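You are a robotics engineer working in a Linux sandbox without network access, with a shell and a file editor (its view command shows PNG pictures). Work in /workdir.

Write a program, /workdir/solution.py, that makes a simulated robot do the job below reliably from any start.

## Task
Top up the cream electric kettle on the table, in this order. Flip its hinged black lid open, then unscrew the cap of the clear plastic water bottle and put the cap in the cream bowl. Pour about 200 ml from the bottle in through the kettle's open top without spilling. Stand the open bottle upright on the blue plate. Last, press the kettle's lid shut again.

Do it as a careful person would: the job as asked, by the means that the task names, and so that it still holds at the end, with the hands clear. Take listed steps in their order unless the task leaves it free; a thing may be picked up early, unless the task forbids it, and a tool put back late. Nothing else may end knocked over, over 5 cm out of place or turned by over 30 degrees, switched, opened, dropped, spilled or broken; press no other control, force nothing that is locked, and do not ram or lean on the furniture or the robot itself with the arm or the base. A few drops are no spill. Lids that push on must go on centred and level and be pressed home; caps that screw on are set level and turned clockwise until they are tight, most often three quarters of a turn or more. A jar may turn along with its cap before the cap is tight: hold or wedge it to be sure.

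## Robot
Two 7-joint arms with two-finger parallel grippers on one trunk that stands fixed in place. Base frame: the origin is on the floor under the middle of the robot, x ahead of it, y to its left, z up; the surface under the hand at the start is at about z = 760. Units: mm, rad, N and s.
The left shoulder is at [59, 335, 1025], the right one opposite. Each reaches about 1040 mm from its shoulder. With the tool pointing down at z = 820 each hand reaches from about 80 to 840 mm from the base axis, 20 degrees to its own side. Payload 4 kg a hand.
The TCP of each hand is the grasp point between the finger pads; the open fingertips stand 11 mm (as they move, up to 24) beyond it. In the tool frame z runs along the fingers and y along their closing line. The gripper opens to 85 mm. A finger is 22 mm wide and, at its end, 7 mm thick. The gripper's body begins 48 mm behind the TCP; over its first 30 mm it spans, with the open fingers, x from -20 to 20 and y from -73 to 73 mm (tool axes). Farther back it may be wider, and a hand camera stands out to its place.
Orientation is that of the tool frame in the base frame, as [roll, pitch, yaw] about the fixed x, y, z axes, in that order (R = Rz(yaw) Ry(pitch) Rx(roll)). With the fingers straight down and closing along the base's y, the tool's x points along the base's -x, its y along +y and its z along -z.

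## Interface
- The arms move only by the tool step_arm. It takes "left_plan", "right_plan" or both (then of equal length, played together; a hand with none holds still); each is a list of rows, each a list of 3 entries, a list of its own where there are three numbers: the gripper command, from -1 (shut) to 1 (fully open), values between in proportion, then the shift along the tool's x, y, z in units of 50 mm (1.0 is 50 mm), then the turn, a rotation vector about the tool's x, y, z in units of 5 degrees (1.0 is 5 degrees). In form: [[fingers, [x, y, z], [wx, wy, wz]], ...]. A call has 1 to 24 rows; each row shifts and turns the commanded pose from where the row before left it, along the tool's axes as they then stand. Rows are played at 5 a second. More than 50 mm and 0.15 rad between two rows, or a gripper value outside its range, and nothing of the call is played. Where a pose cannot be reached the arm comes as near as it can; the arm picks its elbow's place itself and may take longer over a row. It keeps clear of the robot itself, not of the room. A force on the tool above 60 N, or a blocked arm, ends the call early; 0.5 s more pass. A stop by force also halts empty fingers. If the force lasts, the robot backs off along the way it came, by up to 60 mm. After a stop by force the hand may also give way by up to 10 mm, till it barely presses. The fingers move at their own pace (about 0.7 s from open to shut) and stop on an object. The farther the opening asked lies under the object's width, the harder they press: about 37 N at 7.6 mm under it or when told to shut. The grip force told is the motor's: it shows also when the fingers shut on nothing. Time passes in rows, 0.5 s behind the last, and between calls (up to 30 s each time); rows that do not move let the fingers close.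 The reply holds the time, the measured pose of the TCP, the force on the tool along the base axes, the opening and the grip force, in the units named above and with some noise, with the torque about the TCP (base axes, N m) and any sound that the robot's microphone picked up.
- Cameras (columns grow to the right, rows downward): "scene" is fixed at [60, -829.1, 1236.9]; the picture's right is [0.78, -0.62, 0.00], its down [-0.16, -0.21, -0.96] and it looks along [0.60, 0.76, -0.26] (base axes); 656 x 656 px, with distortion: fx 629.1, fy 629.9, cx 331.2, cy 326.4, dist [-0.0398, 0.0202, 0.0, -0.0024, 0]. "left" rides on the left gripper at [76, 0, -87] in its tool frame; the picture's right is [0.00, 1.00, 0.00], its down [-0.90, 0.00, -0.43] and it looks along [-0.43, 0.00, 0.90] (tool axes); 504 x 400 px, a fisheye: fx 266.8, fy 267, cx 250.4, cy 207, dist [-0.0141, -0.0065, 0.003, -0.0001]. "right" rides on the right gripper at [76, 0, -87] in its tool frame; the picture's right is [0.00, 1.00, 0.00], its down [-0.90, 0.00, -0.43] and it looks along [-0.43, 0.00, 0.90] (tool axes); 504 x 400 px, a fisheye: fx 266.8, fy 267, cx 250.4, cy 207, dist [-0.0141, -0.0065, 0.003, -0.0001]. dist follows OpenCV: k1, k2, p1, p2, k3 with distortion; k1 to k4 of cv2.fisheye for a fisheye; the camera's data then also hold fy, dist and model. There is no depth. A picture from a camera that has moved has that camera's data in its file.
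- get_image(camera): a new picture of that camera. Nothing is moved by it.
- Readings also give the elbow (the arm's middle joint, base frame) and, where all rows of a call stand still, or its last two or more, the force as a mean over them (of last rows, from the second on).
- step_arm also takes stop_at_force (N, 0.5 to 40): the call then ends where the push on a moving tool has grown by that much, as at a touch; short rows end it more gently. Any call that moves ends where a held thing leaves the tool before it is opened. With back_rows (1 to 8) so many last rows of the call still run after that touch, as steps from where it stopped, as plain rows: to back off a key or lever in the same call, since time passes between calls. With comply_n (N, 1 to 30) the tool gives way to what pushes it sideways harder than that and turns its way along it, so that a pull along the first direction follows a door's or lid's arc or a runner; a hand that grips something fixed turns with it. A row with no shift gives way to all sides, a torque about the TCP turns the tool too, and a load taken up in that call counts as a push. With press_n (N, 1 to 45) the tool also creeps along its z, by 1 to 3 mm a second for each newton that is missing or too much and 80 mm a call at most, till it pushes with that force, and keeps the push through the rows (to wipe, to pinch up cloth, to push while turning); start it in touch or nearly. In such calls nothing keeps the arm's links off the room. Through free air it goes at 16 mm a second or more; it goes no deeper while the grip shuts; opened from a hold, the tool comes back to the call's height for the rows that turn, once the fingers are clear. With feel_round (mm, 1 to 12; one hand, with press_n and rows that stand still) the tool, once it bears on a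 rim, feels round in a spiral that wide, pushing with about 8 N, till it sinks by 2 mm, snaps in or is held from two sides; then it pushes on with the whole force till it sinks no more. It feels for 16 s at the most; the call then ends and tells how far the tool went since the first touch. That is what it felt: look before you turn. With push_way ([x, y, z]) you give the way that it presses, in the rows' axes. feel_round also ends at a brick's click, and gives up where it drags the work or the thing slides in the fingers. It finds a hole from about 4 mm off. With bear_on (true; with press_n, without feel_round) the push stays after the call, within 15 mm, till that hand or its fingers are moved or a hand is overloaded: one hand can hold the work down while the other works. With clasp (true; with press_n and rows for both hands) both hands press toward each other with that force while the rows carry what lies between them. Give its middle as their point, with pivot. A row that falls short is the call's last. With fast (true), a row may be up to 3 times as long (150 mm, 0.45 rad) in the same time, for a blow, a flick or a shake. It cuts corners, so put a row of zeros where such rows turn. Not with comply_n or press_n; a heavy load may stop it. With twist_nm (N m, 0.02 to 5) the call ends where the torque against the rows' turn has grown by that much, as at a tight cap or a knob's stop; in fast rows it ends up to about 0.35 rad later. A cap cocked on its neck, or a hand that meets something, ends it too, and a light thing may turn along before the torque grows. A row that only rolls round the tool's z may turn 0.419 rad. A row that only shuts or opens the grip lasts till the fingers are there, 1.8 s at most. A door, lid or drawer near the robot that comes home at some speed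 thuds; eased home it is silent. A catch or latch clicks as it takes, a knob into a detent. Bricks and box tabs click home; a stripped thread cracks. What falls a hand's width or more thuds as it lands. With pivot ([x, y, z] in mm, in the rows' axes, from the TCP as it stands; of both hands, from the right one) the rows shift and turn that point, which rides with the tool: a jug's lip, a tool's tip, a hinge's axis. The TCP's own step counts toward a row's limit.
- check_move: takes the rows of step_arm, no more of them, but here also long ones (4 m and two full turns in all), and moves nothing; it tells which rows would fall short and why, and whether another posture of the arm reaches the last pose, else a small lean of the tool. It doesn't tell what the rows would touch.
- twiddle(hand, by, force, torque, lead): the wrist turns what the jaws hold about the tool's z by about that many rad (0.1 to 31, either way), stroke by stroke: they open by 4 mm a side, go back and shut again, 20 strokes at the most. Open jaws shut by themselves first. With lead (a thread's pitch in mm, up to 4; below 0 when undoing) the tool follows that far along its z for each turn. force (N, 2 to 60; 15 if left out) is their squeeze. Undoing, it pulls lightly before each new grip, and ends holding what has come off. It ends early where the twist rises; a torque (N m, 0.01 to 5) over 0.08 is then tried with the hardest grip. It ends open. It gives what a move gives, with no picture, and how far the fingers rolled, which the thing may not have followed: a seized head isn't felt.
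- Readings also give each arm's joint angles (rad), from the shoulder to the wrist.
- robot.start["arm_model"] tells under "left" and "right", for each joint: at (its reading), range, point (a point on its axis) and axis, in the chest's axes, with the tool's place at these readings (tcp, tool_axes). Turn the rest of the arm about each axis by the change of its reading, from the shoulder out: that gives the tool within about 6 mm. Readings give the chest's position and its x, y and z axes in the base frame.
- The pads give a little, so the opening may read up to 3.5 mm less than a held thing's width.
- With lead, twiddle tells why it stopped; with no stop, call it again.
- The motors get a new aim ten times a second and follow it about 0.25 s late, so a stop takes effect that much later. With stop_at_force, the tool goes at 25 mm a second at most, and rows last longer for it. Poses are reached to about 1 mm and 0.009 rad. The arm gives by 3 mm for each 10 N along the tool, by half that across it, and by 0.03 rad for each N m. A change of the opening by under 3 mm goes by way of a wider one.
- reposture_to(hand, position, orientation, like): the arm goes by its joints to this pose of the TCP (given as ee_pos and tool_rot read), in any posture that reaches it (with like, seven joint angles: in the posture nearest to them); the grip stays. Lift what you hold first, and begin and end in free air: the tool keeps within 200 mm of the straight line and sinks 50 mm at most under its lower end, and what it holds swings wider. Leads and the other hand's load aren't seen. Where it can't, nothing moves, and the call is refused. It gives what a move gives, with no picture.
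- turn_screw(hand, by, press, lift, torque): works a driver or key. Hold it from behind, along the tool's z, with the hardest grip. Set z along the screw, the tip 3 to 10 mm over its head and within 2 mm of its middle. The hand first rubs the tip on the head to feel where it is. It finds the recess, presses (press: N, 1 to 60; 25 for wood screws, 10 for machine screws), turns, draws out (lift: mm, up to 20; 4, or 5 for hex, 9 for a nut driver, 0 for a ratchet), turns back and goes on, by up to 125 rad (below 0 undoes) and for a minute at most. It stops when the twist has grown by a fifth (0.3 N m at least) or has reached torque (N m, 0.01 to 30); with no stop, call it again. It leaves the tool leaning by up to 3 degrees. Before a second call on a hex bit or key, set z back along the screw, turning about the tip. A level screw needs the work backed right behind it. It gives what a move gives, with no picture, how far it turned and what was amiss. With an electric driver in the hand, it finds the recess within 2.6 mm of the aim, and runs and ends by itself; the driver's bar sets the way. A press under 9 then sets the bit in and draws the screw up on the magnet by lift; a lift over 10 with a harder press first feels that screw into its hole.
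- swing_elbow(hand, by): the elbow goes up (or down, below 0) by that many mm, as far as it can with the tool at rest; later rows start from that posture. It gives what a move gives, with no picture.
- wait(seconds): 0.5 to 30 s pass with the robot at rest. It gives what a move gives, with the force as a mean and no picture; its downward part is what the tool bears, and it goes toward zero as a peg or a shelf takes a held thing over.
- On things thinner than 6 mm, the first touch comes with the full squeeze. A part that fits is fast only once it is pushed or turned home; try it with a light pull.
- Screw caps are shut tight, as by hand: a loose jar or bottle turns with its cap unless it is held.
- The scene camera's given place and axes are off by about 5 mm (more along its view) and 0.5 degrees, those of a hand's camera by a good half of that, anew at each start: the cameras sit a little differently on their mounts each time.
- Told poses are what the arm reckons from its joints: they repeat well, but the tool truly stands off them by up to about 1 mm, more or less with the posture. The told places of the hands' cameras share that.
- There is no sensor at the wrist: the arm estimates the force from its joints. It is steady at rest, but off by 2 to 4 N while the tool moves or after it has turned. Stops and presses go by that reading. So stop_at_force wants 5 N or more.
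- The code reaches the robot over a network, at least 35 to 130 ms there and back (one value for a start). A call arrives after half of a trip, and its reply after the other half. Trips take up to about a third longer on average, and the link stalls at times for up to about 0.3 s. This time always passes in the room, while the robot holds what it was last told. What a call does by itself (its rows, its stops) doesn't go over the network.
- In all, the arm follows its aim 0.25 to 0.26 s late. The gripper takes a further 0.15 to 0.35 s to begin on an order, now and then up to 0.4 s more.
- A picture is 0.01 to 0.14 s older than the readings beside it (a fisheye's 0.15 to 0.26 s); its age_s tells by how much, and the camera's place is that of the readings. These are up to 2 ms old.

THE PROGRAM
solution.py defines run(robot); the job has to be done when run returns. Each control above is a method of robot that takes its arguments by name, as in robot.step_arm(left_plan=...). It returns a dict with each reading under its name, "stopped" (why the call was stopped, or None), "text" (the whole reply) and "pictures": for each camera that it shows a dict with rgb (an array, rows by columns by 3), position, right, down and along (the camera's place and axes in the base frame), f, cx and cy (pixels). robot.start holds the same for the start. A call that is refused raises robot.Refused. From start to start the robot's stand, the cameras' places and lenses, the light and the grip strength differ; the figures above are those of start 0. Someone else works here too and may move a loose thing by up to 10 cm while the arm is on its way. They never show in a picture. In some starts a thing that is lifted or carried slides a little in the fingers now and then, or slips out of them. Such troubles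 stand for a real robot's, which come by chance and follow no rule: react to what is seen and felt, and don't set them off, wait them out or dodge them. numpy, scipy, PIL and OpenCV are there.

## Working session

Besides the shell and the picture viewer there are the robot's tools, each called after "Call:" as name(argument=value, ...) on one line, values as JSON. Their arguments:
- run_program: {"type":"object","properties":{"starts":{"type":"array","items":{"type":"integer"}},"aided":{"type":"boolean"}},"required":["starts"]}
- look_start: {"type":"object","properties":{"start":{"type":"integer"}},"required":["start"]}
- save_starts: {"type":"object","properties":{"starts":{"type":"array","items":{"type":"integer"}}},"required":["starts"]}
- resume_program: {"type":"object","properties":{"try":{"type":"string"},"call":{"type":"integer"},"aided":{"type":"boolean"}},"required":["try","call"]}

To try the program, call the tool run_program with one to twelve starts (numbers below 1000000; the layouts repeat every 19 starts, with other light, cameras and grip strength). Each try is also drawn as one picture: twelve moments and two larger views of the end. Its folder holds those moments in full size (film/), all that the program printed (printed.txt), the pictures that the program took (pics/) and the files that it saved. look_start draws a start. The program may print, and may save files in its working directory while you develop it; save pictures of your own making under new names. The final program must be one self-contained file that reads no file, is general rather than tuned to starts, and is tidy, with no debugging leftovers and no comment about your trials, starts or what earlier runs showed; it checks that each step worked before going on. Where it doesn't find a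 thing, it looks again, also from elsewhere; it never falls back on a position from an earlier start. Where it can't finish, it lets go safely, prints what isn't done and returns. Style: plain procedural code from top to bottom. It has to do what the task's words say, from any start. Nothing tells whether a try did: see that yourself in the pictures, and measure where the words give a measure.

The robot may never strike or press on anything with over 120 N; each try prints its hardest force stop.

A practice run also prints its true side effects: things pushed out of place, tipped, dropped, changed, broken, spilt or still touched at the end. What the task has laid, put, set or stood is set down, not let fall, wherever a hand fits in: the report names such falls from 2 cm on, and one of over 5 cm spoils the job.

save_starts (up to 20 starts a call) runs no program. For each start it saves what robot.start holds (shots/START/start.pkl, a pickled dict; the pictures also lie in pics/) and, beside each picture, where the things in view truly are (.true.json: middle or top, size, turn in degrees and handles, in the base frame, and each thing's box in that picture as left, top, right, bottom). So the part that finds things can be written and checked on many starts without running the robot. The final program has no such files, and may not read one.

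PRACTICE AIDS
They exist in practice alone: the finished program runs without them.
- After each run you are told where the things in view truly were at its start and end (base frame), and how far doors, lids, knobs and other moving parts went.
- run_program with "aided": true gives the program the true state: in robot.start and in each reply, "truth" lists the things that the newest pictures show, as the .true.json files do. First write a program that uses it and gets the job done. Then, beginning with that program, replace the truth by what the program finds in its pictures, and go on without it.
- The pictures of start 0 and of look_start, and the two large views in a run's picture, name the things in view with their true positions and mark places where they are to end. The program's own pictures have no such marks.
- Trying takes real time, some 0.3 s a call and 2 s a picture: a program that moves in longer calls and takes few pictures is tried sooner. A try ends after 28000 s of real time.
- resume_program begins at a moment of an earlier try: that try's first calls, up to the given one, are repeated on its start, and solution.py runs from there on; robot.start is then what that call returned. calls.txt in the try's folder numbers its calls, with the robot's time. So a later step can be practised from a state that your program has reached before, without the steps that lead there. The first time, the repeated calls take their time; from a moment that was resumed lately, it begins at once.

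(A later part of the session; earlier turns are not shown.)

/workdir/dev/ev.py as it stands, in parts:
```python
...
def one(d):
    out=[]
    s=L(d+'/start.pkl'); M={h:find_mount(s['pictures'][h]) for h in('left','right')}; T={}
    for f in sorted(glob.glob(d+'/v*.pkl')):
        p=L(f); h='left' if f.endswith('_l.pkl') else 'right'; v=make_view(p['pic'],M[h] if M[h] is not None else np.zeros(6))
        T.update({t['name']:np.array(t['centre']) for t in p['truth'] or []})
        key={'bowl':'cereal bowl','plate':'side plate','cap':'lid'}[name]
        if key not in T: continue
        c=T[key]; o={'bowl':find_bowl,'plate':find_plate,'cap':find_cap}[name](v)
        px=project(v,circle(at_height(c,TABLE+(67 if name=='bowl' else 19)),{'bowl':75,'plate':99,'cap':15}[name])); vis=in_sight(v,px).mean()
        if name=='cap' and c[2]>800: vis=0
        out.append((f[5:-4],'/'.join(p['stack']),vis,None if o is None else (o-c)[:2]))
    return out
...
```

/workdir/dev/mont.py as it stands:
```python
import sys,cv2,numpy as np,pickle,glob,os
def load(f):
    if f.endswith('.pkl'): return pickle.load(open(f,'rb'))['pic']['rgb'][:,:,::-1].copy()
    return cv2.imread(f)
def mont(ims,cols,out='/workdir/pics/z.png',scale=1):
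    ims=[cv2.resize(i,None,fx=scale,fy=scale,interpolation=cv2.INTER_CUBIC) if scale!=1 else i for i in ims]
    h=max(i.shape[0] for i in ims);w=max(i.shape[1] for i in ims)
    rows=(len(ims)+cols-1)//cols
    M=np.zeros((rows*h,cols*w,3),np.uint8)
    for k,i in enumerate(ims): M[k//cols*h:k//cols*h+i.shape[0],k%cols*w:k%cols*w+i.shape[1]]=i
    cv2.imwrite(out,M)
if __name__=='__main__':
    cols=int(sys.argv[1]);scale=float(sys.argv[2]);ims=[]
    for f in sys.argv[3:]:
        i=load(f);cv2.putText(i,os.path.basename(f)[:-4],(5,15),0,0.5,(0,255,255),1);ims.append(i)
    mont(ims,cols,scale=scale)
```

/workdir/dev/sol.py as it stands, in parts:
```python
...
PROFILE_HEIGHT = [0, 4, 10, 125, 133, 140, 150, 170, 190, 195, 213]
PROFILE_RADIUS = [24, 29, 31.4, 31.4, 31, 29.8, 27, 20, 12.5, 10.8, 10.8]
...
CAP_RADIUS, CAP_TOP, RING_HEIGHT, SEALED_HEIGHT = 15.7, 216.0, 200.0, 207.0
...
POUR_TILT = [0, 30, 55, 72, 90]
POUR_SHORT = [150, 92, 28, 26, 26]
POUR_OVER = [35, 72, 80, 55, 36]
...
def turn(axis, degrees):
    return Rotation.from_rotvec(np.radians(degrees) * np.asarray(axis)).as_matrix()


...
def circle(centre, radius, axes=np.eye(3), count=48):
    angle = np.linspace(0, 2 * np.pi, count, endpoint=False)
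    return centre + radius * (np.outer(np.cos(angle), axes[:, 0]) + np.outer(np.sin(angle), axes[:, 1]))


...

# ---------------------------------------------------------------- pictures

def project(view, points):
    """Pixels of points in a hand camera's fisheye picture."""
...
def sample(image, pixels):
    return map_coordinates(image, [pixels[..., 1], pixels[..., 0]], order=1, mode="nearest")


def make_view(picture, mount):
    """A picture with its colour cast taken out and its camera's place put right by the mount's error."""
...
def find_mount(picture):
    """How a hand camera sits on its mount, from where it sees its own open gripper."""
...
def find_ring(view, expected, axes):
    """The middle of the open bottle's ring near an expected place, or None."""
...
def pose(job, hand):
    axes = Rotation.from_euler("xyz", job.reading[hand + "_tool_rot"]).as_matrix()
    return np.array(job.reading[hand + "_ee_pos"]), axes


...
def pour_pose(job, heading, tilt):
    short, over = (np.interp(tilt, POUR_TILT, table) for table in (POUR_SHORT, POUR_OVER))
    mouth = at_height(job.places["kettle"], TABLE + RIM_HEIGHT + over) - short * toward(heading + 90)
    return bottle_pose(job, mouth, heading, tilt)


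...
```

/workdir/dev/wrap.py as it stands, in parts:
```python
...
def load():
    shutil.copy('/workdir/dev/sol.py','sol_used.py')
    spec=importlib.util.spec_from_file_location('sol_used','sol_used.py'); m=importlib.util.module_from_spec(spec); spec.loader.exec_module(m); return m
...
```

```bash
cd /workdir; sed -n '/attempt open_lid/,$p' runs/012_start6/log.txt | grep -v "fit_kettle\|pic v\|find_ring" | sed 's/unscrew_cap\///; s/stand_bottle\///;s/put_cap_in_bowl\///' | cut -c1-215
```

```text
       attempt open_lid True
21 t=35.8 hold_bottle/set_fingers L 1 p [ 620.   310.  1051.9] F [ 0.1 -3.5 -0.7] gap 85.2 el [ 322  615 1191] q [-0.8  1.2 -0.9  1.1 -0.6  1.6 -1.2]  
22 t=41.2 close_in/bottle_way/bend_wrist L 24 p [ 466.6  155.8 1139.8] F [ 1.6 -0.2 -0.5] gap 85.2 el [ 234  362 1407] q [-0.1  0.4 -0.9  1.2  0.4  1.7 -0.8]  
23 t=43.0 close_in/bottle_way/bend_wrist L 6 p [ 431.7  118.8 1139.6] F [ 2.6 -1.4 -1. ] gap 85.2 el [ 235  360 1406] q [-0.1  0.4 -1.1  1.2  0.4  1.7 -0.3]  
24 t=50.0 close_in/bottle_way/bend_wrist L 0 p [ 648.3   -4.9 1140.2] F [-1.1 -1.  -2.4] gap 85.2 el [ 181  265 1423] q [ 0.5  0.3  0.   1.9  0.  -0.4 -0. ]  
26 t=52.2 hold_bottle/close_in L 7 p [ 507.3  -48.9 1044.3] F [-0.9  0.4 -1.6] gap 85.2 el [ 159  262 1428] q [ 0.6  0.3 -0.1  2.2  0.  -0.5  0. ]  
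       spot bottle [ 590.3 -118.5  760. ] 
29 t=55.1 hold_bottle/close_in L 5 p [530.1 -67.1 947.6] F [-0.6 -0.3 -1.6] gap 85.2 el [ 234  204 1387] q [ 0.7  0.5 -0.   2.2  0.  -0.6  0. ]  
       spot bottle [ 589.2 -118.   760. ] 
32 t=57.9 hold_bottle/close_in L 4 p [545.2 -80.  889. ] F [-2.1 -1.2 -0.3] gap 85.2 el [ 292  153 1328] q [ 0.7  0.8 -0.   2.2 -0.  -0.9  0. ]  
       spot bottle [ 589.4 -118.4  759.1] 
35 t=61.0 hold_bottle/close_in L 6 p [561.9 -95.5 874. ] F [-1.7  0.5 -1.9] gap 85.2 el [ 365   90 1187] q [ 0.7  1.2 -0.   2.1  0.  -1.7  0. ]  
       spot bottle [ 591.9 -121.   759.9] 
38 t=63.4 hold_bottle/close_in L 2 p [ 591.7 -121.   874.3] F [-0.7  0.  -2.9] gap 85.2 el [ 364   88 1186] q [ 0.7  1.2 -0.   2.   0.  -1.6  0. ]  
39 t=65.3 hold_bottle/grip/set_fingers L 1 p [ 591.4 -121.1  874.5] F [-1.7  0.8 -2.8] gap 62.3 el [ 364   88 1187] q [ 0.7  1.2 -0.   2.   0.  -1.6  0. ]  
40 t=66.7 set_fingers R 1 p [ 429.9 -350.  1199.8] F [-0.5  0.1  1. ] gap 45.3 el [  54 -337 1445] q [ 0.2 -0.   0.2  1.4  0.1  1.5  2.9]  
41 t=72.2 close_in R 24 p [ 539.1 -196.4 1154.3] F [-2.3 -4.1  1.1] gap 45.3 el [ 233 -220 1392] q [ 0.6  0.5  0.7  0.9 -0.3  1.8 -0.1]  
42 t=75.6 close_in R 14 p [ 591.5 -121.4 1077.2] F [-3.  -2.6  0.1] gap 45.3 el [ 281 -146 1332] q [ 0.7  0.7  0.9  0.9 -0.6  1.7 -1.6]  
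       spot bottle [ 591.8 -119.9  760. ] 
45 t=78.1 close_in R 3 p [ 591.  -120.1 1021. ] F [-2.6 -1.8  1.9] gap 45.3 el [ 278 -132 1325] q [ 0.8  0.8  0.9  1.  -0.6  1.6 -1.6]  
       spot bottle [ 591.3 -120.4  760. ] 
48 t=80.5 close_in R 2 p [ 592.2 -120.3  984.6] F [-0.9 -2.6  1.2] gap 45.3 el [ 277 -121 1318] q [ 0.8  0.8  0.9  1.1 -0.6  1.5 -1.6]  
49 t=92.2 unscrew_cap R 0 p [ 592.5 -121.5  992.2] F [ 0.6 -0.6 -1.1] gap 31.3 el [ 321 -274 1350] q [ 0.2  0.7 -0.3  1.1  0.2  1.4  2.8] it has come off its thread and is still held ['fingers rolled: -4.887', 'stro
50 t=93.9 shift R 5 p [ 592.7 -121.2 1033. ] F [ 1.1 -0.1  2. ] gap 31.3 el [ 316 -273 1354] q [ 0.2  0.7 -0.3  1.   0.2  1.5  2.8]  
      TRUTH moved lid [590.0, -120.0, 970.0] -> [591.0, -121.0, 1018.0] yaw 11.0 tilt 1 now None
       attempt unscrew_cap True
53 t=98.2 close_in R 12 p [ 490.4 -304.2 1019.5] F [-1.2 -0.6  1. ] gap 31.3 el [ 193 -344 1424] q [-0.1  0.3 -0.2  1.6  0.1  1.3  2.6]  
      TRUTH moved lid [591.0, -121.0, 1018.0] -> [489.0, -303.0, 1005.0] yaw -25.0 tilt 0 now None
       spot bowl [ 489.7 -302.8  760. ] 
56 t=101.4 close_in R 5 p [ 490.4 -302.3  920.2] F [-2.3 -1.   1.9] gap 31.3 el [ 234 -347 1407] q [-0.1  0.4 -0.2  1.7  0.1  1.   2.6]  
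      TRUTH moved lid [489.0, -303.0, 1005.0] -> [489.0, -301.0, 906.0] yaw -26.0 tilt 1 now None
       spot bowl [ 489.7 -302.   760. ] 
59 t=104.5 close_in R 4 p [ 490.  -302.6  859.6] F [-0.2  0.   0.9] gap 31.3 el [ 269 -345 1390] q [-0.   0.5 -0.2  1.8  0.1  0.8  2.5]  
60 t=107.3 lay_cap/lower R 5 p [ 489.8 -302.1  802.8] F [-1.8 -1.   1.6] gap 31.3 el [ 307 -340 1365] q [-0.   0.6 -0.1  1.9  0.1  0.6  2.5]  
61 t=109.1 lay_cap/lower R 7 p [ 489.4 -302.4  791.5] F [-0.1  0.8 -0.1] gap 31.3 el [ 315 -340 1360] q [-0.   0.7 -0.1  1.9  0.1  0.6  2.5] stopped in row 6 (right hand): the force on the tool changed by as much as
62 t=110.4 lay_cap/release/set_fingers R 1 p [ 489.5 -302.3  791.5] F [-0.4  1.6 -0.2] gap 41.9 el [ 315 -340 1360] q [-0.   0.7 -0.1  1.9  0.1  0.6  2.5]  
63 t=112.5 lay_cap R 7 p [ 488.9 -302.8  960.5] F [ 2.1 -1.1 -2.3] gap 41.9 el [ 213 -348 1416] q [-0.1  0.4 -0.2  1.7  0.1  1.1  2.5]  
      TRUTH moved lid [489.0, -301.0, 906.0] -> [489.0, -300.0, 774.0] yaw -26.0 tilt 0 now None
       spot bowl [ 489.7 -301.9  760. ] 
       spot cap [ 491.2 -302.3  770.6] 
       attempt put_cap_in_bowl True
       see_grasp [84.2 -0.  -1.2]
       water_level 139.0
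70 t=122.2 pour/watch_kettle/to_watch R 23 p [ 546.4 -139.1 1149.9] F [ 0.8 -0.2 -0.9] gap 41.9 el [ 179 -357 1428] q [-0.2  0.3 -0.1  1.5 -0.9  1.2  1.6]  
       spot kettle [623.5 133.   89.4] 82.0
74 t=126.8 pour/come_to_kettle L 12 p [622.1 -17.  893.4] F [-1.4 -1.1 -5.4] gap 62.3 el [ 330   61 1203] q [ 0.8  1.1 -0.2  1.9 -0.8 -1.6  0.2]  
      TRUTH moved water bottle [590.0, -120.0, 866.0] -> [620.0, -17.0, 885.0] yaw 130.0 tilt 1 now None
       see_grasp [84.  -0.  -0.1]
       spot kettle [623.6 132.9  89.4] 82.0
79 t=132.9 pour/pour_down_to/tip L 14 p [621.8  20.5 974.1] F [ -3.2  -2.6 -11.1] gap 62.3 el [ 352  142 1262] q [ 0.6  1.  -0.4  2.  -0.8 -1.7 -0.5]  
      TRUTH moved water bottle [620.0, -17.0, 885.0] -> [620.0, 13.0, 970.0] yaw 144.0 tilt 52 now None
       see_grasp [85.2  0.   2.5]
       spot kettle [623.9 134.7  89.4] 82.0
84 t=137.6 pour/pour_down_to/tip L 6 p [623.2  20.3 980. ] F [-2.2  1.1 -7.5] gap 62.3 el [ 361  149 1256] q [ 0.6  1.  -0.5  2.  -0.8 -1.7 -0.7]  
85 t=139.8 pour/pour_down_to/tip L 8 p [622.6  18.  980.8] F [-1.5  0.6 -6.7] gap 62.3 el [ 363  151 1255] q [ 0.6  1.  -0.5  2.  -0.8 -1.7 -0.7]  
87 t=149.0 pour/pour_down_to/tip L 17 p [622.6 -15.8 892.9] F [ 0.   1.1 -4.9] gap 62.3 el [ 330   54 1191] q [ 0.8  1.2 -0.2  1.9 -0.9 -1.6  0.2]  
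      TRUTH moved water bottle [620.0, 13.0, 970.0] -> [621.0, -16.0, 884.0] yaw 130.0 tilt 1 now None
       see_grasp [83.9 -0.  -0.3]
       water_level 138.0
       attempt pour True
90 t=155.4 to_lookout R 22 p [ 430.6 -350.5 1199.8] F [ 2.  -1.5 -2. ] gap 41.9 el [  54 -334 1446] q [-0.2 -0.  -0.2  1.4  0.1  1.5  2.9]  
       spot plate [ 709.6 -334.4  760. ] 
94 t=162.6 carry_over L 19 p [ 708.5 -334.3  905. ] F [-1.5  2.3 -5.8] gap 61.1 el [ 365   62 1135] q [ 0.7  1.3 -0.1  1.1  0.  -0.8  0.1]  
      TRUTH moved water bottle [621.0, -16.0, 884.0] -> [705.0, -330.0, 891.0] yaw 89.0 tilt 1 now None
       spot plate [ 709.1 -335.   760. ] 
       see_grasp [77.3 -0.  -7. ]
99 t=167.1 lower_bottle/lower L 1 p [ 709.6 -335.   900.8] F [ 0.8 -2.2 -6.3] gap 61.1 el [ 362   65 1150] q [ 0.7  1.3 -0.1  1.1  0.  -0.7  0.1]  
100 t=169.5 lower_bottle/lower L 7 p [ 709.4 -335.9  886.9] F [-0.9 -1.4 -0.6] gap 61.1 el [ 363   62 1139] q [ 0.7  1.3 -0.1  1.1  0.  -0.7  0.1] stopped in row 7 (left hand): the force on the tool changed by as mu
101 t=171.7 leave_bottle/release/set_fingers L 1 p [ 708.5 -335.7  888.8] F [ 0.3  0.4 -0.4] gap 84.9 el [ 363   62 1141] q [ 0.7  1.3 -0.1  1.1  0.  -0.7  0.1]  
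102 t=174.9 leave_bottle L 13 p [ 653.  -277.6  963.1] F [-0.6  0.3  1.1] gap 84.9 el [ 295  110 1295] q [ 0.8  0.9 -0.   1.3 -0.1 -0.1  0.1]  
      TRUTH moved water bottle [705.0, -330.0, 891.0] -> [700.0, -325.0, 873.0] yaw 89.0 tilt 0 now None
       spot bottle [ 706.  -329.6  751.4] 
       attempt stand_bottle True
105 t=177.7 shut_lid/swing_lid/set_fingers L 1 p [ 653.3 -277.9  964.7] F [-0.1  0.3  0.4] gap 45.0 el [ 295  110 1296] q [ 0.8  0.9 -0.   1.3 -0.1 -0.1  0.1]  
106 t=181.2 close_in/knob_way/bend_wrist L 14 p [ 648.    -5.3 1139.7] F [-0.3  0.5  1. ] gap 45.0 el [ 186  274 1422] q [ 0.5  0.3 -0.1  1.9 -0.  -0.4  0. ]  
107 t=187.9 close_in/knob_way/bend_wrist L 0 p [ 431.9  120.  1140.1] F [ 0.3 -0.7  3.2] gap 45.0 el [ 161  280 1430] q [ 0.5  0.3 -0.   1.2 -0.   1.6  0. ]  
108 t=193.5 shut_lid/swing_lid/close_in L 24 p [ 596.7  284.7 1132.4] F [ 0.  -0.4  3.3] gap 45.0 el [ 315  397 1353] q [-0.2  0.7  0.3  1.  -1.   1.9 -1.2]  
109 t=195.3 shut_lid/swing_lid/close_in L 6 p [ 625.5  312.8 1050.4] F [ 0.  -1.9  3.9] gap 45.0 el [ 368  523 1237] q [-0.5  1.  -0.2  1.  -1.1  1.8 -1. ]  
       spot kettle [619.1 131.9  89.4] 82.0
112 t=198.0 shut_lid/swing_lid/close_in L 3 p [ 620.8  254.1 1042.9] F [ 0.8 -1.   3.5] gap 45.0 el [ 367  497 1259] q [-0.5  1.  -0.2  1.2 -1.1  1.7 -0.9]  
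       spot kettle [619.4 131.5  89.6] 82.0
115 t=200.6 shut_lid/swing_lid/close_in L 2 p [ 620.4  218.4 1038.3] F [ 0.1 -2.   1.3] gap 45.0 el [ 372  481 1264] q [-0.4  1.  -0.2  1.2 -1.1  1.7 -0.9]  
116 t=202.0 swing_lid/grip/set_fingers L 1 p [ 620.4  218.6 1038.4] F [-0.2 -2.2  1.6] gap 23.6 el [ 371  481 1264] q [-0.4  1.  -0.2  1.2 -1.1  1.7 -0.9]  
117 t=207.4 shut_lid/swing_lid L 24 p [619.8 118.  997.2] F [ 0.  -4.1  4.5] gap 23.6 el [ 318  211 1335] q [ 0.5  0.7  0.3  0.9 -0.2  1.5 -1.8]  
118 t=209.1 shut_lid/swing_lid/shift L 7 p [619.6 117.  995.7] F [-1.8 -4.1  1.3] gap 23.6 el [ 317  211 1336] q [ 0.5  0.7  0.3  0.9 -0.2  1.5 -1.8] stopped in row 5 (left hand): the force on the tool changed by as
119 t=210.8 swing_lid/release/set_fingers L 1 p [619.6 116.8 995.4] F [ 0.5 -0.9  0. ] gap 45.6 el [ 317  210 1335] q [ 0.5  0.7  0.3  0.9 -0.2  1.5 -1.8]  
120 t=212.6 shut_lid/swing_lid L 5 p [ 619.7  121.  1087.7] F [-1.2  1.6 -1.3] gap 45.6 el [ 328  211 1326] q [ 0.4  0.8  0.3  0.6 -0.2  1.8 -1.8]  
      TRUTH moved electric kettle lid [620.0, 184.0, 1016.0] -> [619.0, 134.0, 959.0] yaw None tilt None now -0.0
       spot kettle [619.5 132.6  89.3] 0
       attempt shut_lid True
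123 t=215.2 draw_back/release/set_fingers L 1 p [ 619.8  120.9 1087.5] F [-1.   0.8 -0.9] gap 85.2 el [ 328  211 1326] q [ 0.4  0.8  0.3  0.6 -0.2  1.8 -1.8]  
124 t=218.7 draw_back/to_lookout L 14 p [ 539.9  230.1 1199.3] F [-1.   0.6  0. ] gap 85.2 el [ 175  281 1427] q [ 0.5  0.3  0.5  1.1 -0.2  1.6 -2.7]  
       attempt draw_back True
```

```bash
cd /workdir; for d in runs/011_start4 runs/012_*; do echo $d $(grep "  see_grasp" $d/log.txt | awk '{$1="";print}' | tr -d '\n'); grep "lay_cap/lower" $d/log.txt | cut -c1-110 | tail -1; done; grep "pic v.*see_grasp" runs/012_start6/log.txt | awk '{print $3}' | tr '\n' ' '; python3 dev/mont.py 3 1.3 $(grep "pic v.*see_grasp" runs/012_start6/log.txt | awk '{print "runs/012_start6/"$3".pkl"}') runs/012_start6/v104_l.pkl
```

```text
runs/011_start4 [85.7 0. -0.7] [85.6 0. -0.8] [85.7 0. 1.9] [85.7 0. -0.7] [85.3 0. -0.7]
60 t=105.6 put_cap_in_bowl/lay_cap/lower R 7 p [ 440.  -252.8  791.4] F [1.3 0.6 0.8] gap 31.2 el [ 298 -326 1
runs/012_start2 [85.5 0. -1.8] [85.7 -0. -1.5] [86.1 -0. 0.3] [86. 0. -1.6] [85.1 0. -2.4]
61 t=105.3 put_cap_in_bowl/lay_cap/lower R 8 p [ 488.9 -250.2  791.3] F [-0.2  0.2 -0.5] gap 31.1 el [ 319 -32
runs/012_start6 [84.2 -0. -1.2] [84. -0. -0.1] [85.2 0. 2.5] [83.9 -0. -0.3] [77.3 -0. -7. ]
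61 t=109.1 put_cap_in_bowl/lay_cap/lower R 7 p [ 489.4 -302.4  791.5] F [-0.1  0.8 -0.1] gap 31.3 el [ 315 -34
runs/012_start7 [85.9 -0. -1.3] [85.6 -0. -0.5] [87.8 -0. 2.3] [86.2 -0. -0.3] [86.2 -0. -0.9]
62 t=112.6 put_cap_in_bowl/lay_cap/lower R 8 p [ 438.9 -249.9  791.4] F [-0.6 -0.4 -0.2] gap 31.4 el [ 298 -32
runs/012_start8 [85. -0. -2.2] [84.5 -0. -1.3] [85.7 -0. 0.6] [84.6 -0. -0.7] [83.7 -0. -4. ]
62 t=116.0 put_cap_in_bowl/lay_cap/lower R 7 p [ 488.8 -249.9  791.6] F [0.6 0.2 0.9] gap 31.3 el [ 317 -311 1
v069_l v076_l v081_l v089_l v098_l 
```

View /workdir/pics/z.png

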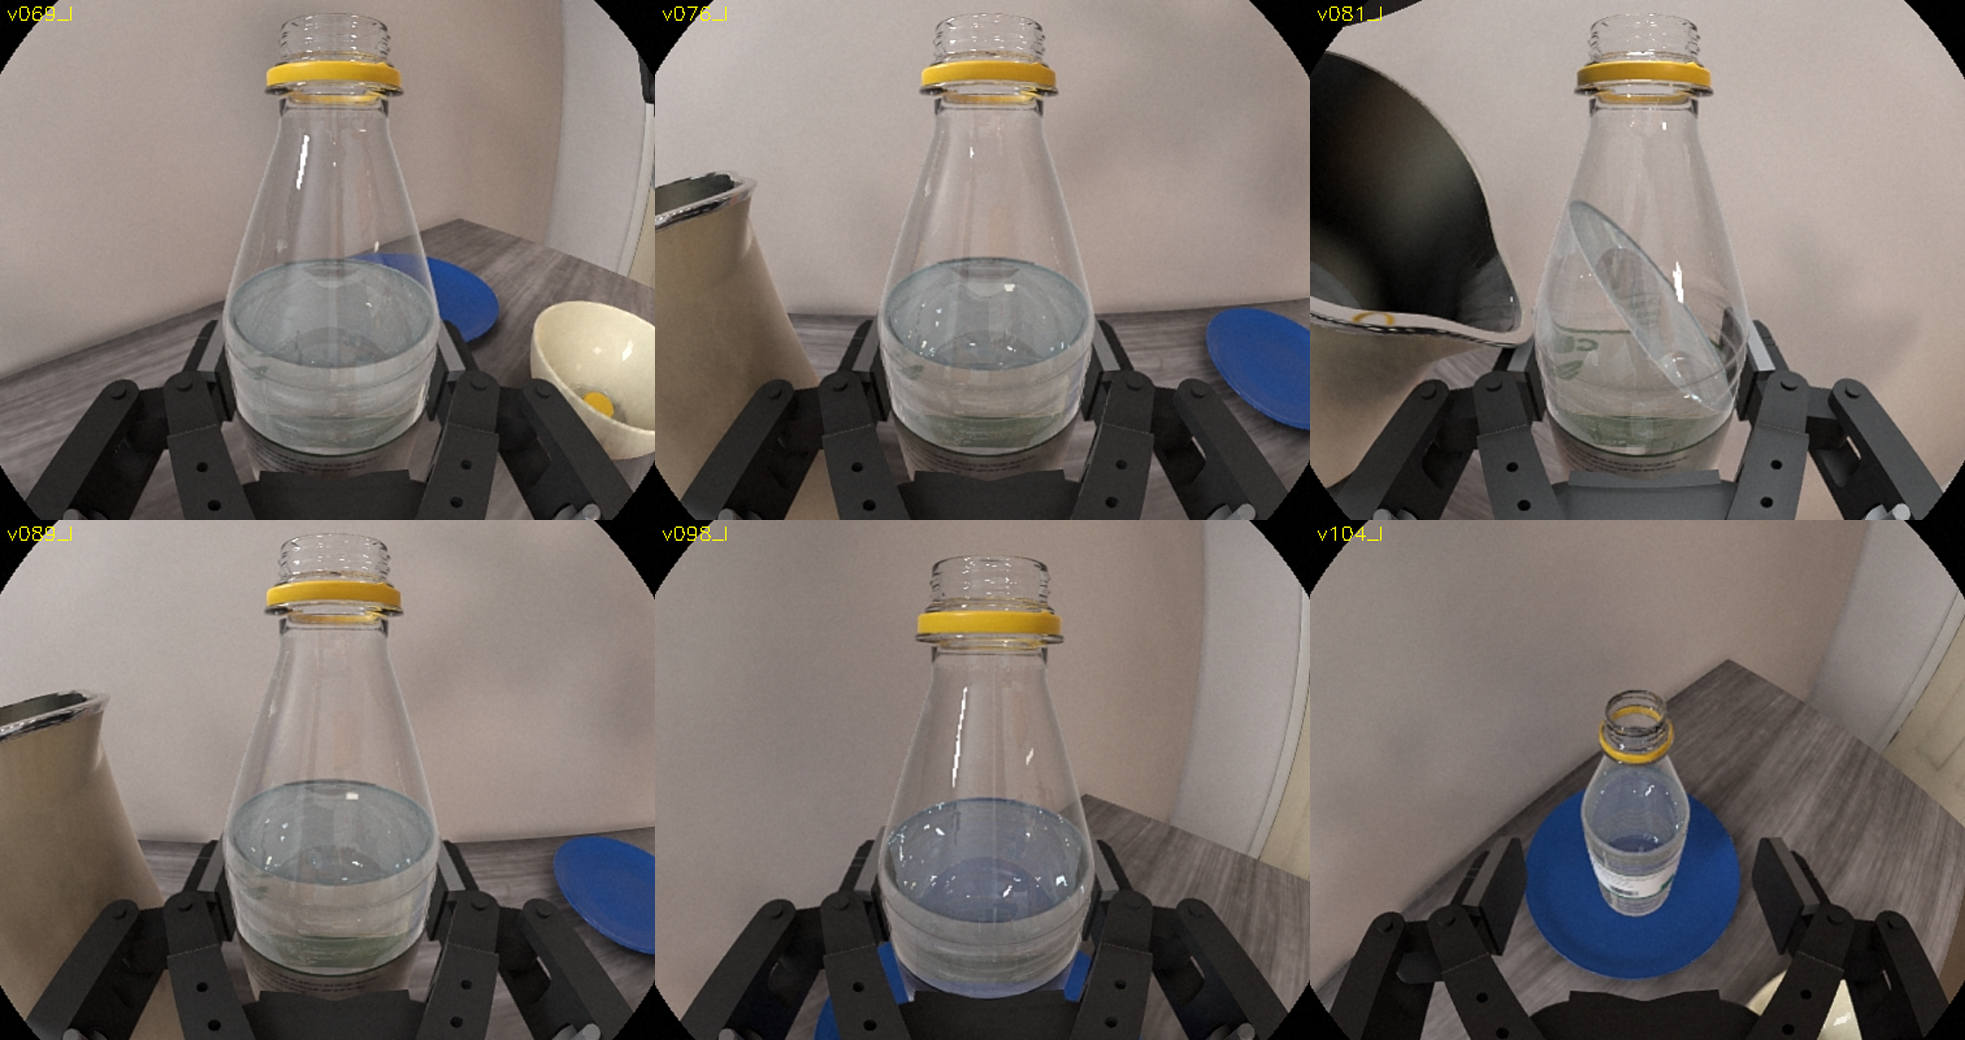

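```bash
cd /workdir; cat > dev/t6.py <<'E'
import sys,time; sys.path.insert(0,'/workdir/dev')
from sol import *; import pickle,sol,glob
from mont import mont
np.set_printoptions(precision=1,suppress=True,linewidth=200)
def L(f): return pickle.load(open(f,'rb'))
def sil(view,ring,up,hs,extra=0.8):
    r=np.interp(hs,PROFILE_HEIGHT,PROFILE_RADIUS)+extra
    c=ring+np.outer(hs-RING_HEIGHT,up)
    slope=np.gradient(r,hs)
    d=view.position-c; dz=d@up; flat=d-np.outer(dz,up); D=np.linalg.norm(flat,axis=1); e=flat/D[:,None]; s=np.cross(up,e)
    cs=np.clip((r+slope*dz)/D,-1,1); sn=np.sqrt(1-cs**2)
    return [c+r[:,None]*(cs[:,None]*e+k*sn[:,None]*s) for k in(1,-1)]
ims=[];rows=[]
for d in sorted(glob.glob('runs/01[0-9]_*')):
    s=L(d+'/start.pkl'); M=find_mount(s['pictures']['left'])
    for f in sorted(glob.glob(d+'/v*_l.pkl')):
        p=L(f)
        if 'see_grasp' not in p['stack']: continue
        v=make_view(p['pic'],M); job=SimpleNamespace(reading=p['r']); pos,ax=pose(job,'left')
        ring=find_ring(v,pos+86*ax[:,0],ax[:,[1,2,0]])
        if ring is None: print(f,'no ring'); continue
        g=np.log(v.rgb.mean(2)+8); hs=np.arange(110,170,1.5); leans=np.arange(-12,12.1,0.5); sc=[]
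        for a in leans:
            up=turn(ax[:,1],a)@ax[:,0]; t=0
            for side in sil(v,ring,up,hs):
                q=project(v,side); t=t+np.minimum(np.abs(sample(g,q+[0.8,0])-sample(g,q-[0.8,0])),0.1).mean()
            sc.append(t)
        sc=np.array(sc); a=leans[sc.argmax()]
        T=[t for t in p['truth'] if t['name']=='water bottle']; c=ax.T@(np.array(T[0]['centre'])-pos) if T else None
        print(f[5:],ax.T@(ring-pos),'lean',a,'peak %.3f med %.3f'%(sc.max(),np.median(sc)),'true centre',c)
        rows.append(sc/sc.max())
        if '012_start6' in f or '012_start8' in f:
            im=cv2.resize(p['pic']['rgb'][:,:,::-1].copy(),None,fx=3,fy=3,interpolation=cv2.INTER_CUBIC)
            for side in sil(v,ring,ax[:,0],hs[::3]):
                for q in project(v,side): cv2.circle(im,tuple(((q+0.5)*3).astype(int)),1,(0,0,255),-1)
            ims.append(im[350:1100,450:1080])
ims=[ims[i] for i in(0,1,4,7,9)]+[cv2.resize((np.array(rows)*255).astype(np.uint8),(630,750),interpolation=cv2.INTER_NEAREST)[...,None].repeat(3,2)]
mont(ims,3)
E
python3 dev/t6.py
```

```text
010_start0/v074_l.pkl [85.8  0.1 -1.4] lean 0.0 peak 0.126 med 0.087 true centre [-8.4  0.  -2.4]
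010_start0/v081_l.pkl [85.9  0.7 -1.1] lean -0.5 peak 0.117 med 0.071 true centre [-7.6 -0.  -2.6]
010_start0/v086_l.pkl [86.   0.7  0.8] lean 10.5 peak 0.089 med 0.074 true centre [-8.3 -0.4 -3.1]
010_start0/v094_l.pkl [85.6  0.6 -1.6] lean -0.5 peak 0.112 med 0.070 true centre [-8.4  0.  -2.6]
011_start2/v084_l.pkl [85.3  0.8 -1.8] lean 0.5 peak 0.130 med 0.088 true centre [-8.9  0.8 -1.6]
011_start2/v098_l.pkl [85.3  0.8 -1.7] lean 0.5 peak 0.128 med 0.088 true centre [-7.9  0.8 -1.6]
011_start2/v112_l.pkl [85.3  0.8 -1.7] lean 1.0 peak 0.128 med 0.089 true centre [-8.9  0.8 -1.6]
011_start4/v068_l.pkl [85.7  0.4 -0.7] lean 0.5 peak 0.134 med 0.097 true centre [-6.9  0.3 -1.8]
011_start4/v075_l.pkl [85.6  0.4 -0.8] lean 0.5 peak 0.125 med 0.082 true centre [-7.5  0.5 -2.1]
011_start4/v080_l.pkl [85.7  0.4  1.9] lean -2.0 peak 0.096 med 0.068 true centre [-8.1  0.6 -1.6]
011_start4/v088_l.pkl [85.7  0.4 -0.7] lean 0.0 peak 0.118 med 0.077 true centre [-7.2  0.7 -1.9]
011_start4/v097_l.pkl [85.3  0.3 -0.7] lean 0.0 peak 0.135 med 0.093 true centre [-7.   0.5 -1.3]
012_start2/v069_l.pkl [85.5  0.5 -1.8] lean 1.0 peak 0.131 med 0.088 true centre [-8.6  0.7 -2.3]
012_start2/v076_l.pkl [85.7 -0.  -1.5] lean -0.5 peak 0.113 med 0.070 true centre [-8.3  0.8 -2.5]
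012_start2/v081_l.pkl [86.1 -0.2  0.3] lean -10.0 peak 0.092 med 0.075 true centre [-8.1  0.2 -2.9]
012_start2/v089_l.pkl [86.   0.  -1.6] lean -0.5 peak 0.105 med 0.070 true centre [-8.1  1.  -2.4]
012_start2/v098_l.pkl [85.1  0.4 -2.4] lean 0.5 peak 0.130 med 0.087 true centre [-9.2  1.2 -2.1]
012_start6/v069_l.pkl [84.2 -0.7 -1.2] lean 0.5 peak 0.145 med 0.098 true centre [-7.5  0.2 -2. ]
012_start6/v076_l.pkl [84.  -0.5 -0.1] lean -0.5 peak 0.121 med 0.078 true centre [-8.4 -0.1 -2. ]
012_start6/v081_l.pkl [85.2  0.3  2.5] lean -2.5 peak 0.097 med 0.069 true centre [-9.1  1.3 -2.1]
012_start6/v089_l.pkl [83.9 -0.9 -0.3] lean -0.5 peak 0.117 med 0.074 true centre [-8.8  0.  -1.5]
012_start6/v098_l.pkl [77.3 -0.9 -7. ] lean 1.5 peak 0.149 med 0.093 true centre [-14.   -0.5  -5.5]
012_start7/v070_l.pkl [85.9 -1.5 -1.3] lean -0.5 peak 0.128 med 0.086 true centre [-7.5 -0.  -1.4]
012_start7/v077_l.pkl [85.6 -1.5 -0.5] lean -0.5 peak 0.102 med 0.077 true centre [-8.1  0.3 -1.9]
012_start7/v082_l.pkl [87.8 -1.4  2.3] lean -3.0 peak 0.100 med 0.073 true centre [-8.2 -0.4 -0.9]
012_start7/v090_l.pkl [86.2 -1.7 -0.3] lean -0.5 peak 0.097 med 0.075 true centre [-8.2  0.8 -1.9]
012_start7/v099_l.pkl [86.2 -1.3 -0.9] lean -1.0 peak 0.112 med 0.083 true centre [-7.7  0.1 -1.6]
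012_start8/v070_l.pkl [85.  -1.3 -2.2] lean 0.0 peak 0.135 med 0.087 true centre [-7.6  0.4 -1.1]
012_start8/v077_l.pkl [84.5 -1.7 -1.3] lean -0.5 peak 0.102 med 0.077 true centre [-8.4  0.  -2.2]
012_start8/v082_l.pkl [85.7 -1.6  0.6] lean -8.5 peak 0.100 med 0.072 true centre [-8.1  0.3 -1.7]
012_start8/v090_l.pkl [84.6 -1.6 -0.7] lean -0.5 peak 0.099 med 0.074 true centre [-8.   0.1 -2.1]
012_start8/v099_l.pkl [83.7 -0.8 -4. ] lean 1.0 peak 0.132 med 0.088 true centre [-9.   0.2 -2.3]
```

View /workdir/pics/z.png

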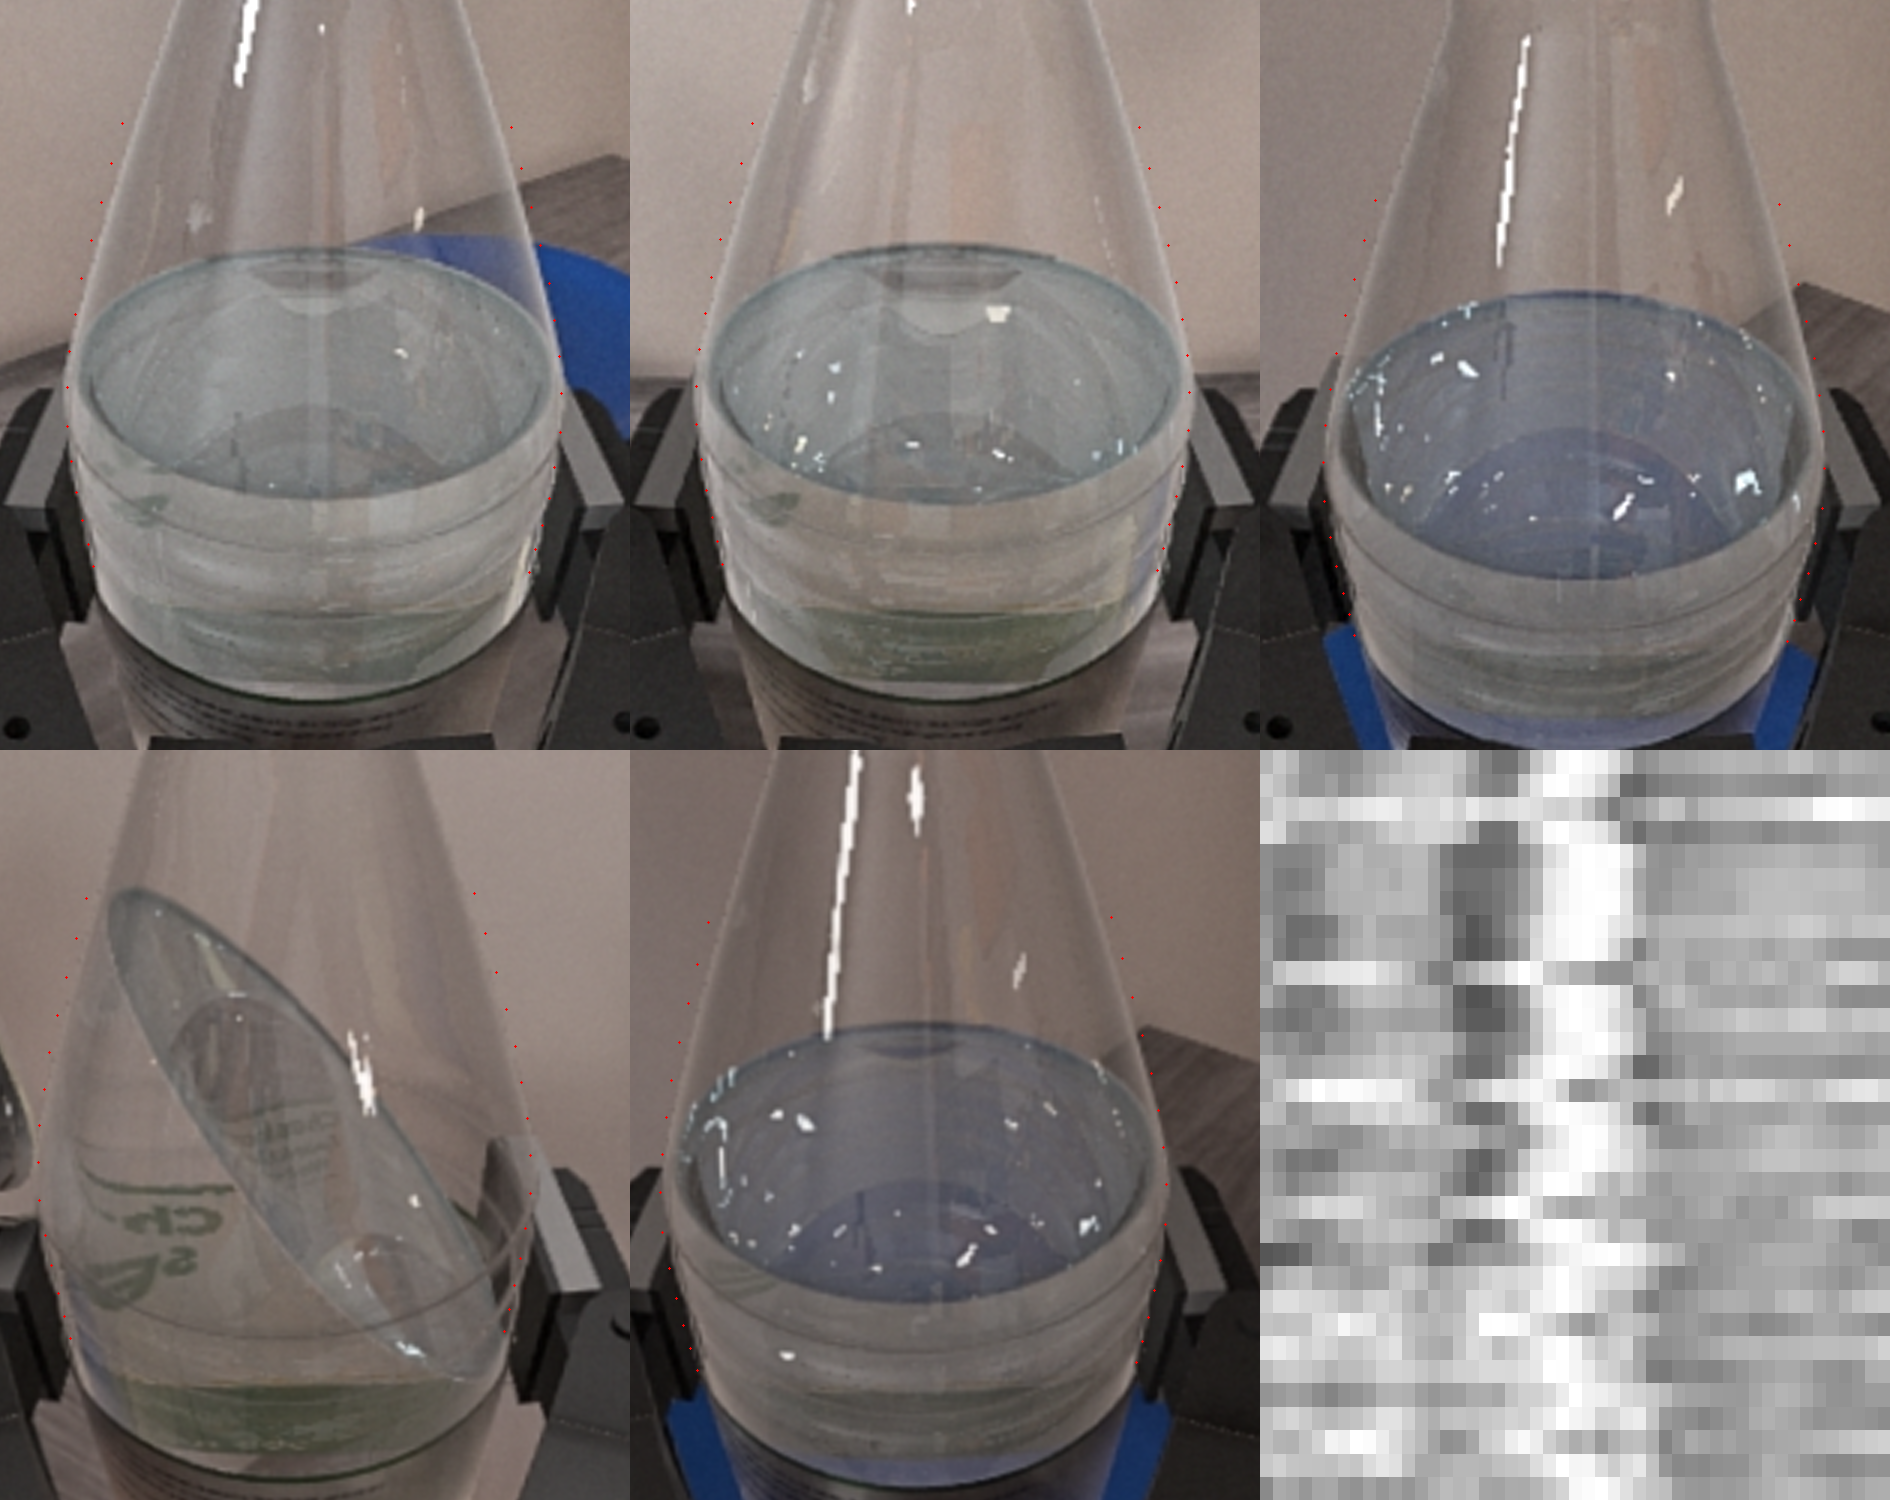

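```bash
cd /workdir; cat > dev/t7.py <<'E'
import sys; sys.path.insert(0,'/workdir/dev')
from sol import *; import sol
from scipy.spatial import cKDTree
np.set_printoptions(precision=0,suppress=True,linewidth=200)
# kettle surface, at origin, handle +y
P=[]
for h in np.arange(0,199,2.):
    r=78-(78-60)*h/196
    a=np.radians(np.arange(0,360,2.)); d=np.abs((np.degrees(a)-270+180)%360-180)
    rr=r+np.clip(1-d/35,0,1)*np.clip((h-150)/46,0,1)*19
    P.append(np.c_[rr*np.cos(a),rr*np.sin(a),np.full_like(a,760+h)])
K=cKDTree(np.concatenate(P))
G=[]
for z,y0,y1,x in [(19,31,38,11),(10,31,38,11),(0,31,38,11),(-10,31,40,11),(-20,31,47,13),(-30,31,56,14),(-40,30,64,17),(-50,0,66,20),(-60,0,66,20),(-80,0,62,35),(-100,0,45,40),(-140,0,45,45),(-200,0,48,48)]:
    for sx in np.linspace(-x,x,5):
        for y in np.linspace(y0,y1,4):
            G+=[(sx,y,z),(sx,-y,z)]
G=np.array(G)
def run(T,S,O):
    sol.POUR_TILT,sol.POUR_SHORT,sol.POUR_OVER=T,S,O
    ts=np.arange(0,92,5); print('tilt      ',ts)
    for slide,dz in((0,0),(8,-6),(16,-8),(-5,6)):
        job=SimpleNamespace(ring=np.array([86.-slide,0,0]),up=X,places={'kettle':np.array([0,0,90.])}); a=[];b=[]
        for t in ts:
            p,ax=pour_pose(job,0,t); foot=p+ax@job.ring-200*ax[:,0]
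            B=np.concatenate([circle(foot+h*ax[:,0],np.interp(h,PROFILE_HEIGHT,PROFILE_RADIUS)+1,ax[:,[1,2,0]]) for h in np.arange(0,214,4)])
            a.append(K.query(p+(G-[0,0,dz])@ax.T)[0].min()); b.append(K.query(B)[0].min())
        print('hand',slide,np.array(a))
    print('bottle ',np.array(b))
run(POUR_TILT,POUR_SHORT,POUR_OVER)
run([0,30,55,72,90],[150,102,46,28,26],[35,80,92,68,42])
E
python3 dev/t7.py
```

```text
tilt       [ 0  5 10 15 20 25 30 35 40 45 50 55 60 65 70 75 80 85 90]
hand 0 [27. 28. 27. 26. 24. 24. 23. 20. 17. 13.  7.  0.  7. 13. 19. 23. 28. 32. 35.]
hand 8 [26. 25. 23. 21. 19. 17. 16. 12.  9.  5.  1.  1.  1.  6. 11. 16. 20. 24. 27.]
hand 16 [26. 23. 20. 17. 15. 13. 11.  7.  4.  1.  1.  1.  1.  1.  3.  8. 12. 16. 19.]
hand -5 [30. 31. 30. 29. 29. 29. 28. 26. 23. 18. 12.  6. 12. 18. 24. 29. 33. 37. 40.]
bottle  [42. 44. 38. 32. 27. 23. 20. 14.  9.  5.  3.  3.  4.  5.  5.  6.  8.  9.  9.]
tilt       [ 0  5 10 15 20 25 30 35 40 45 50 55 60 65 70 75 80 85 90]
hand 0 [27. 30. 30. 30. 30. 30. 31. 29. 27. 25. 21. 19. 20. 21. 21. 24. 28. 32. 35.]
hand 8 [26. 26. 25. 25. 24. 24. 23. 21. 19. 16. 13. 10. 12. 13. 13. 16. 21. 24. 27.]
hand 16 [26. 24. 22. 21. 20. 19. 18. 16. 13. 10.  7.  6.  6.  7.  6.  9. 13. 16. 19.]
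hand -5 [30. 32. 33. 34. 35. 36. 36. 35. 33. 29. 25. 23. 24. 25. 26. 29. 33. 37. 40.]
bottle  [42. 45. 41. 37. 34. 32. 32. 28. 25. 23. 22. 23. 21. 20. 18. 17. 17. 16. 15.]
```

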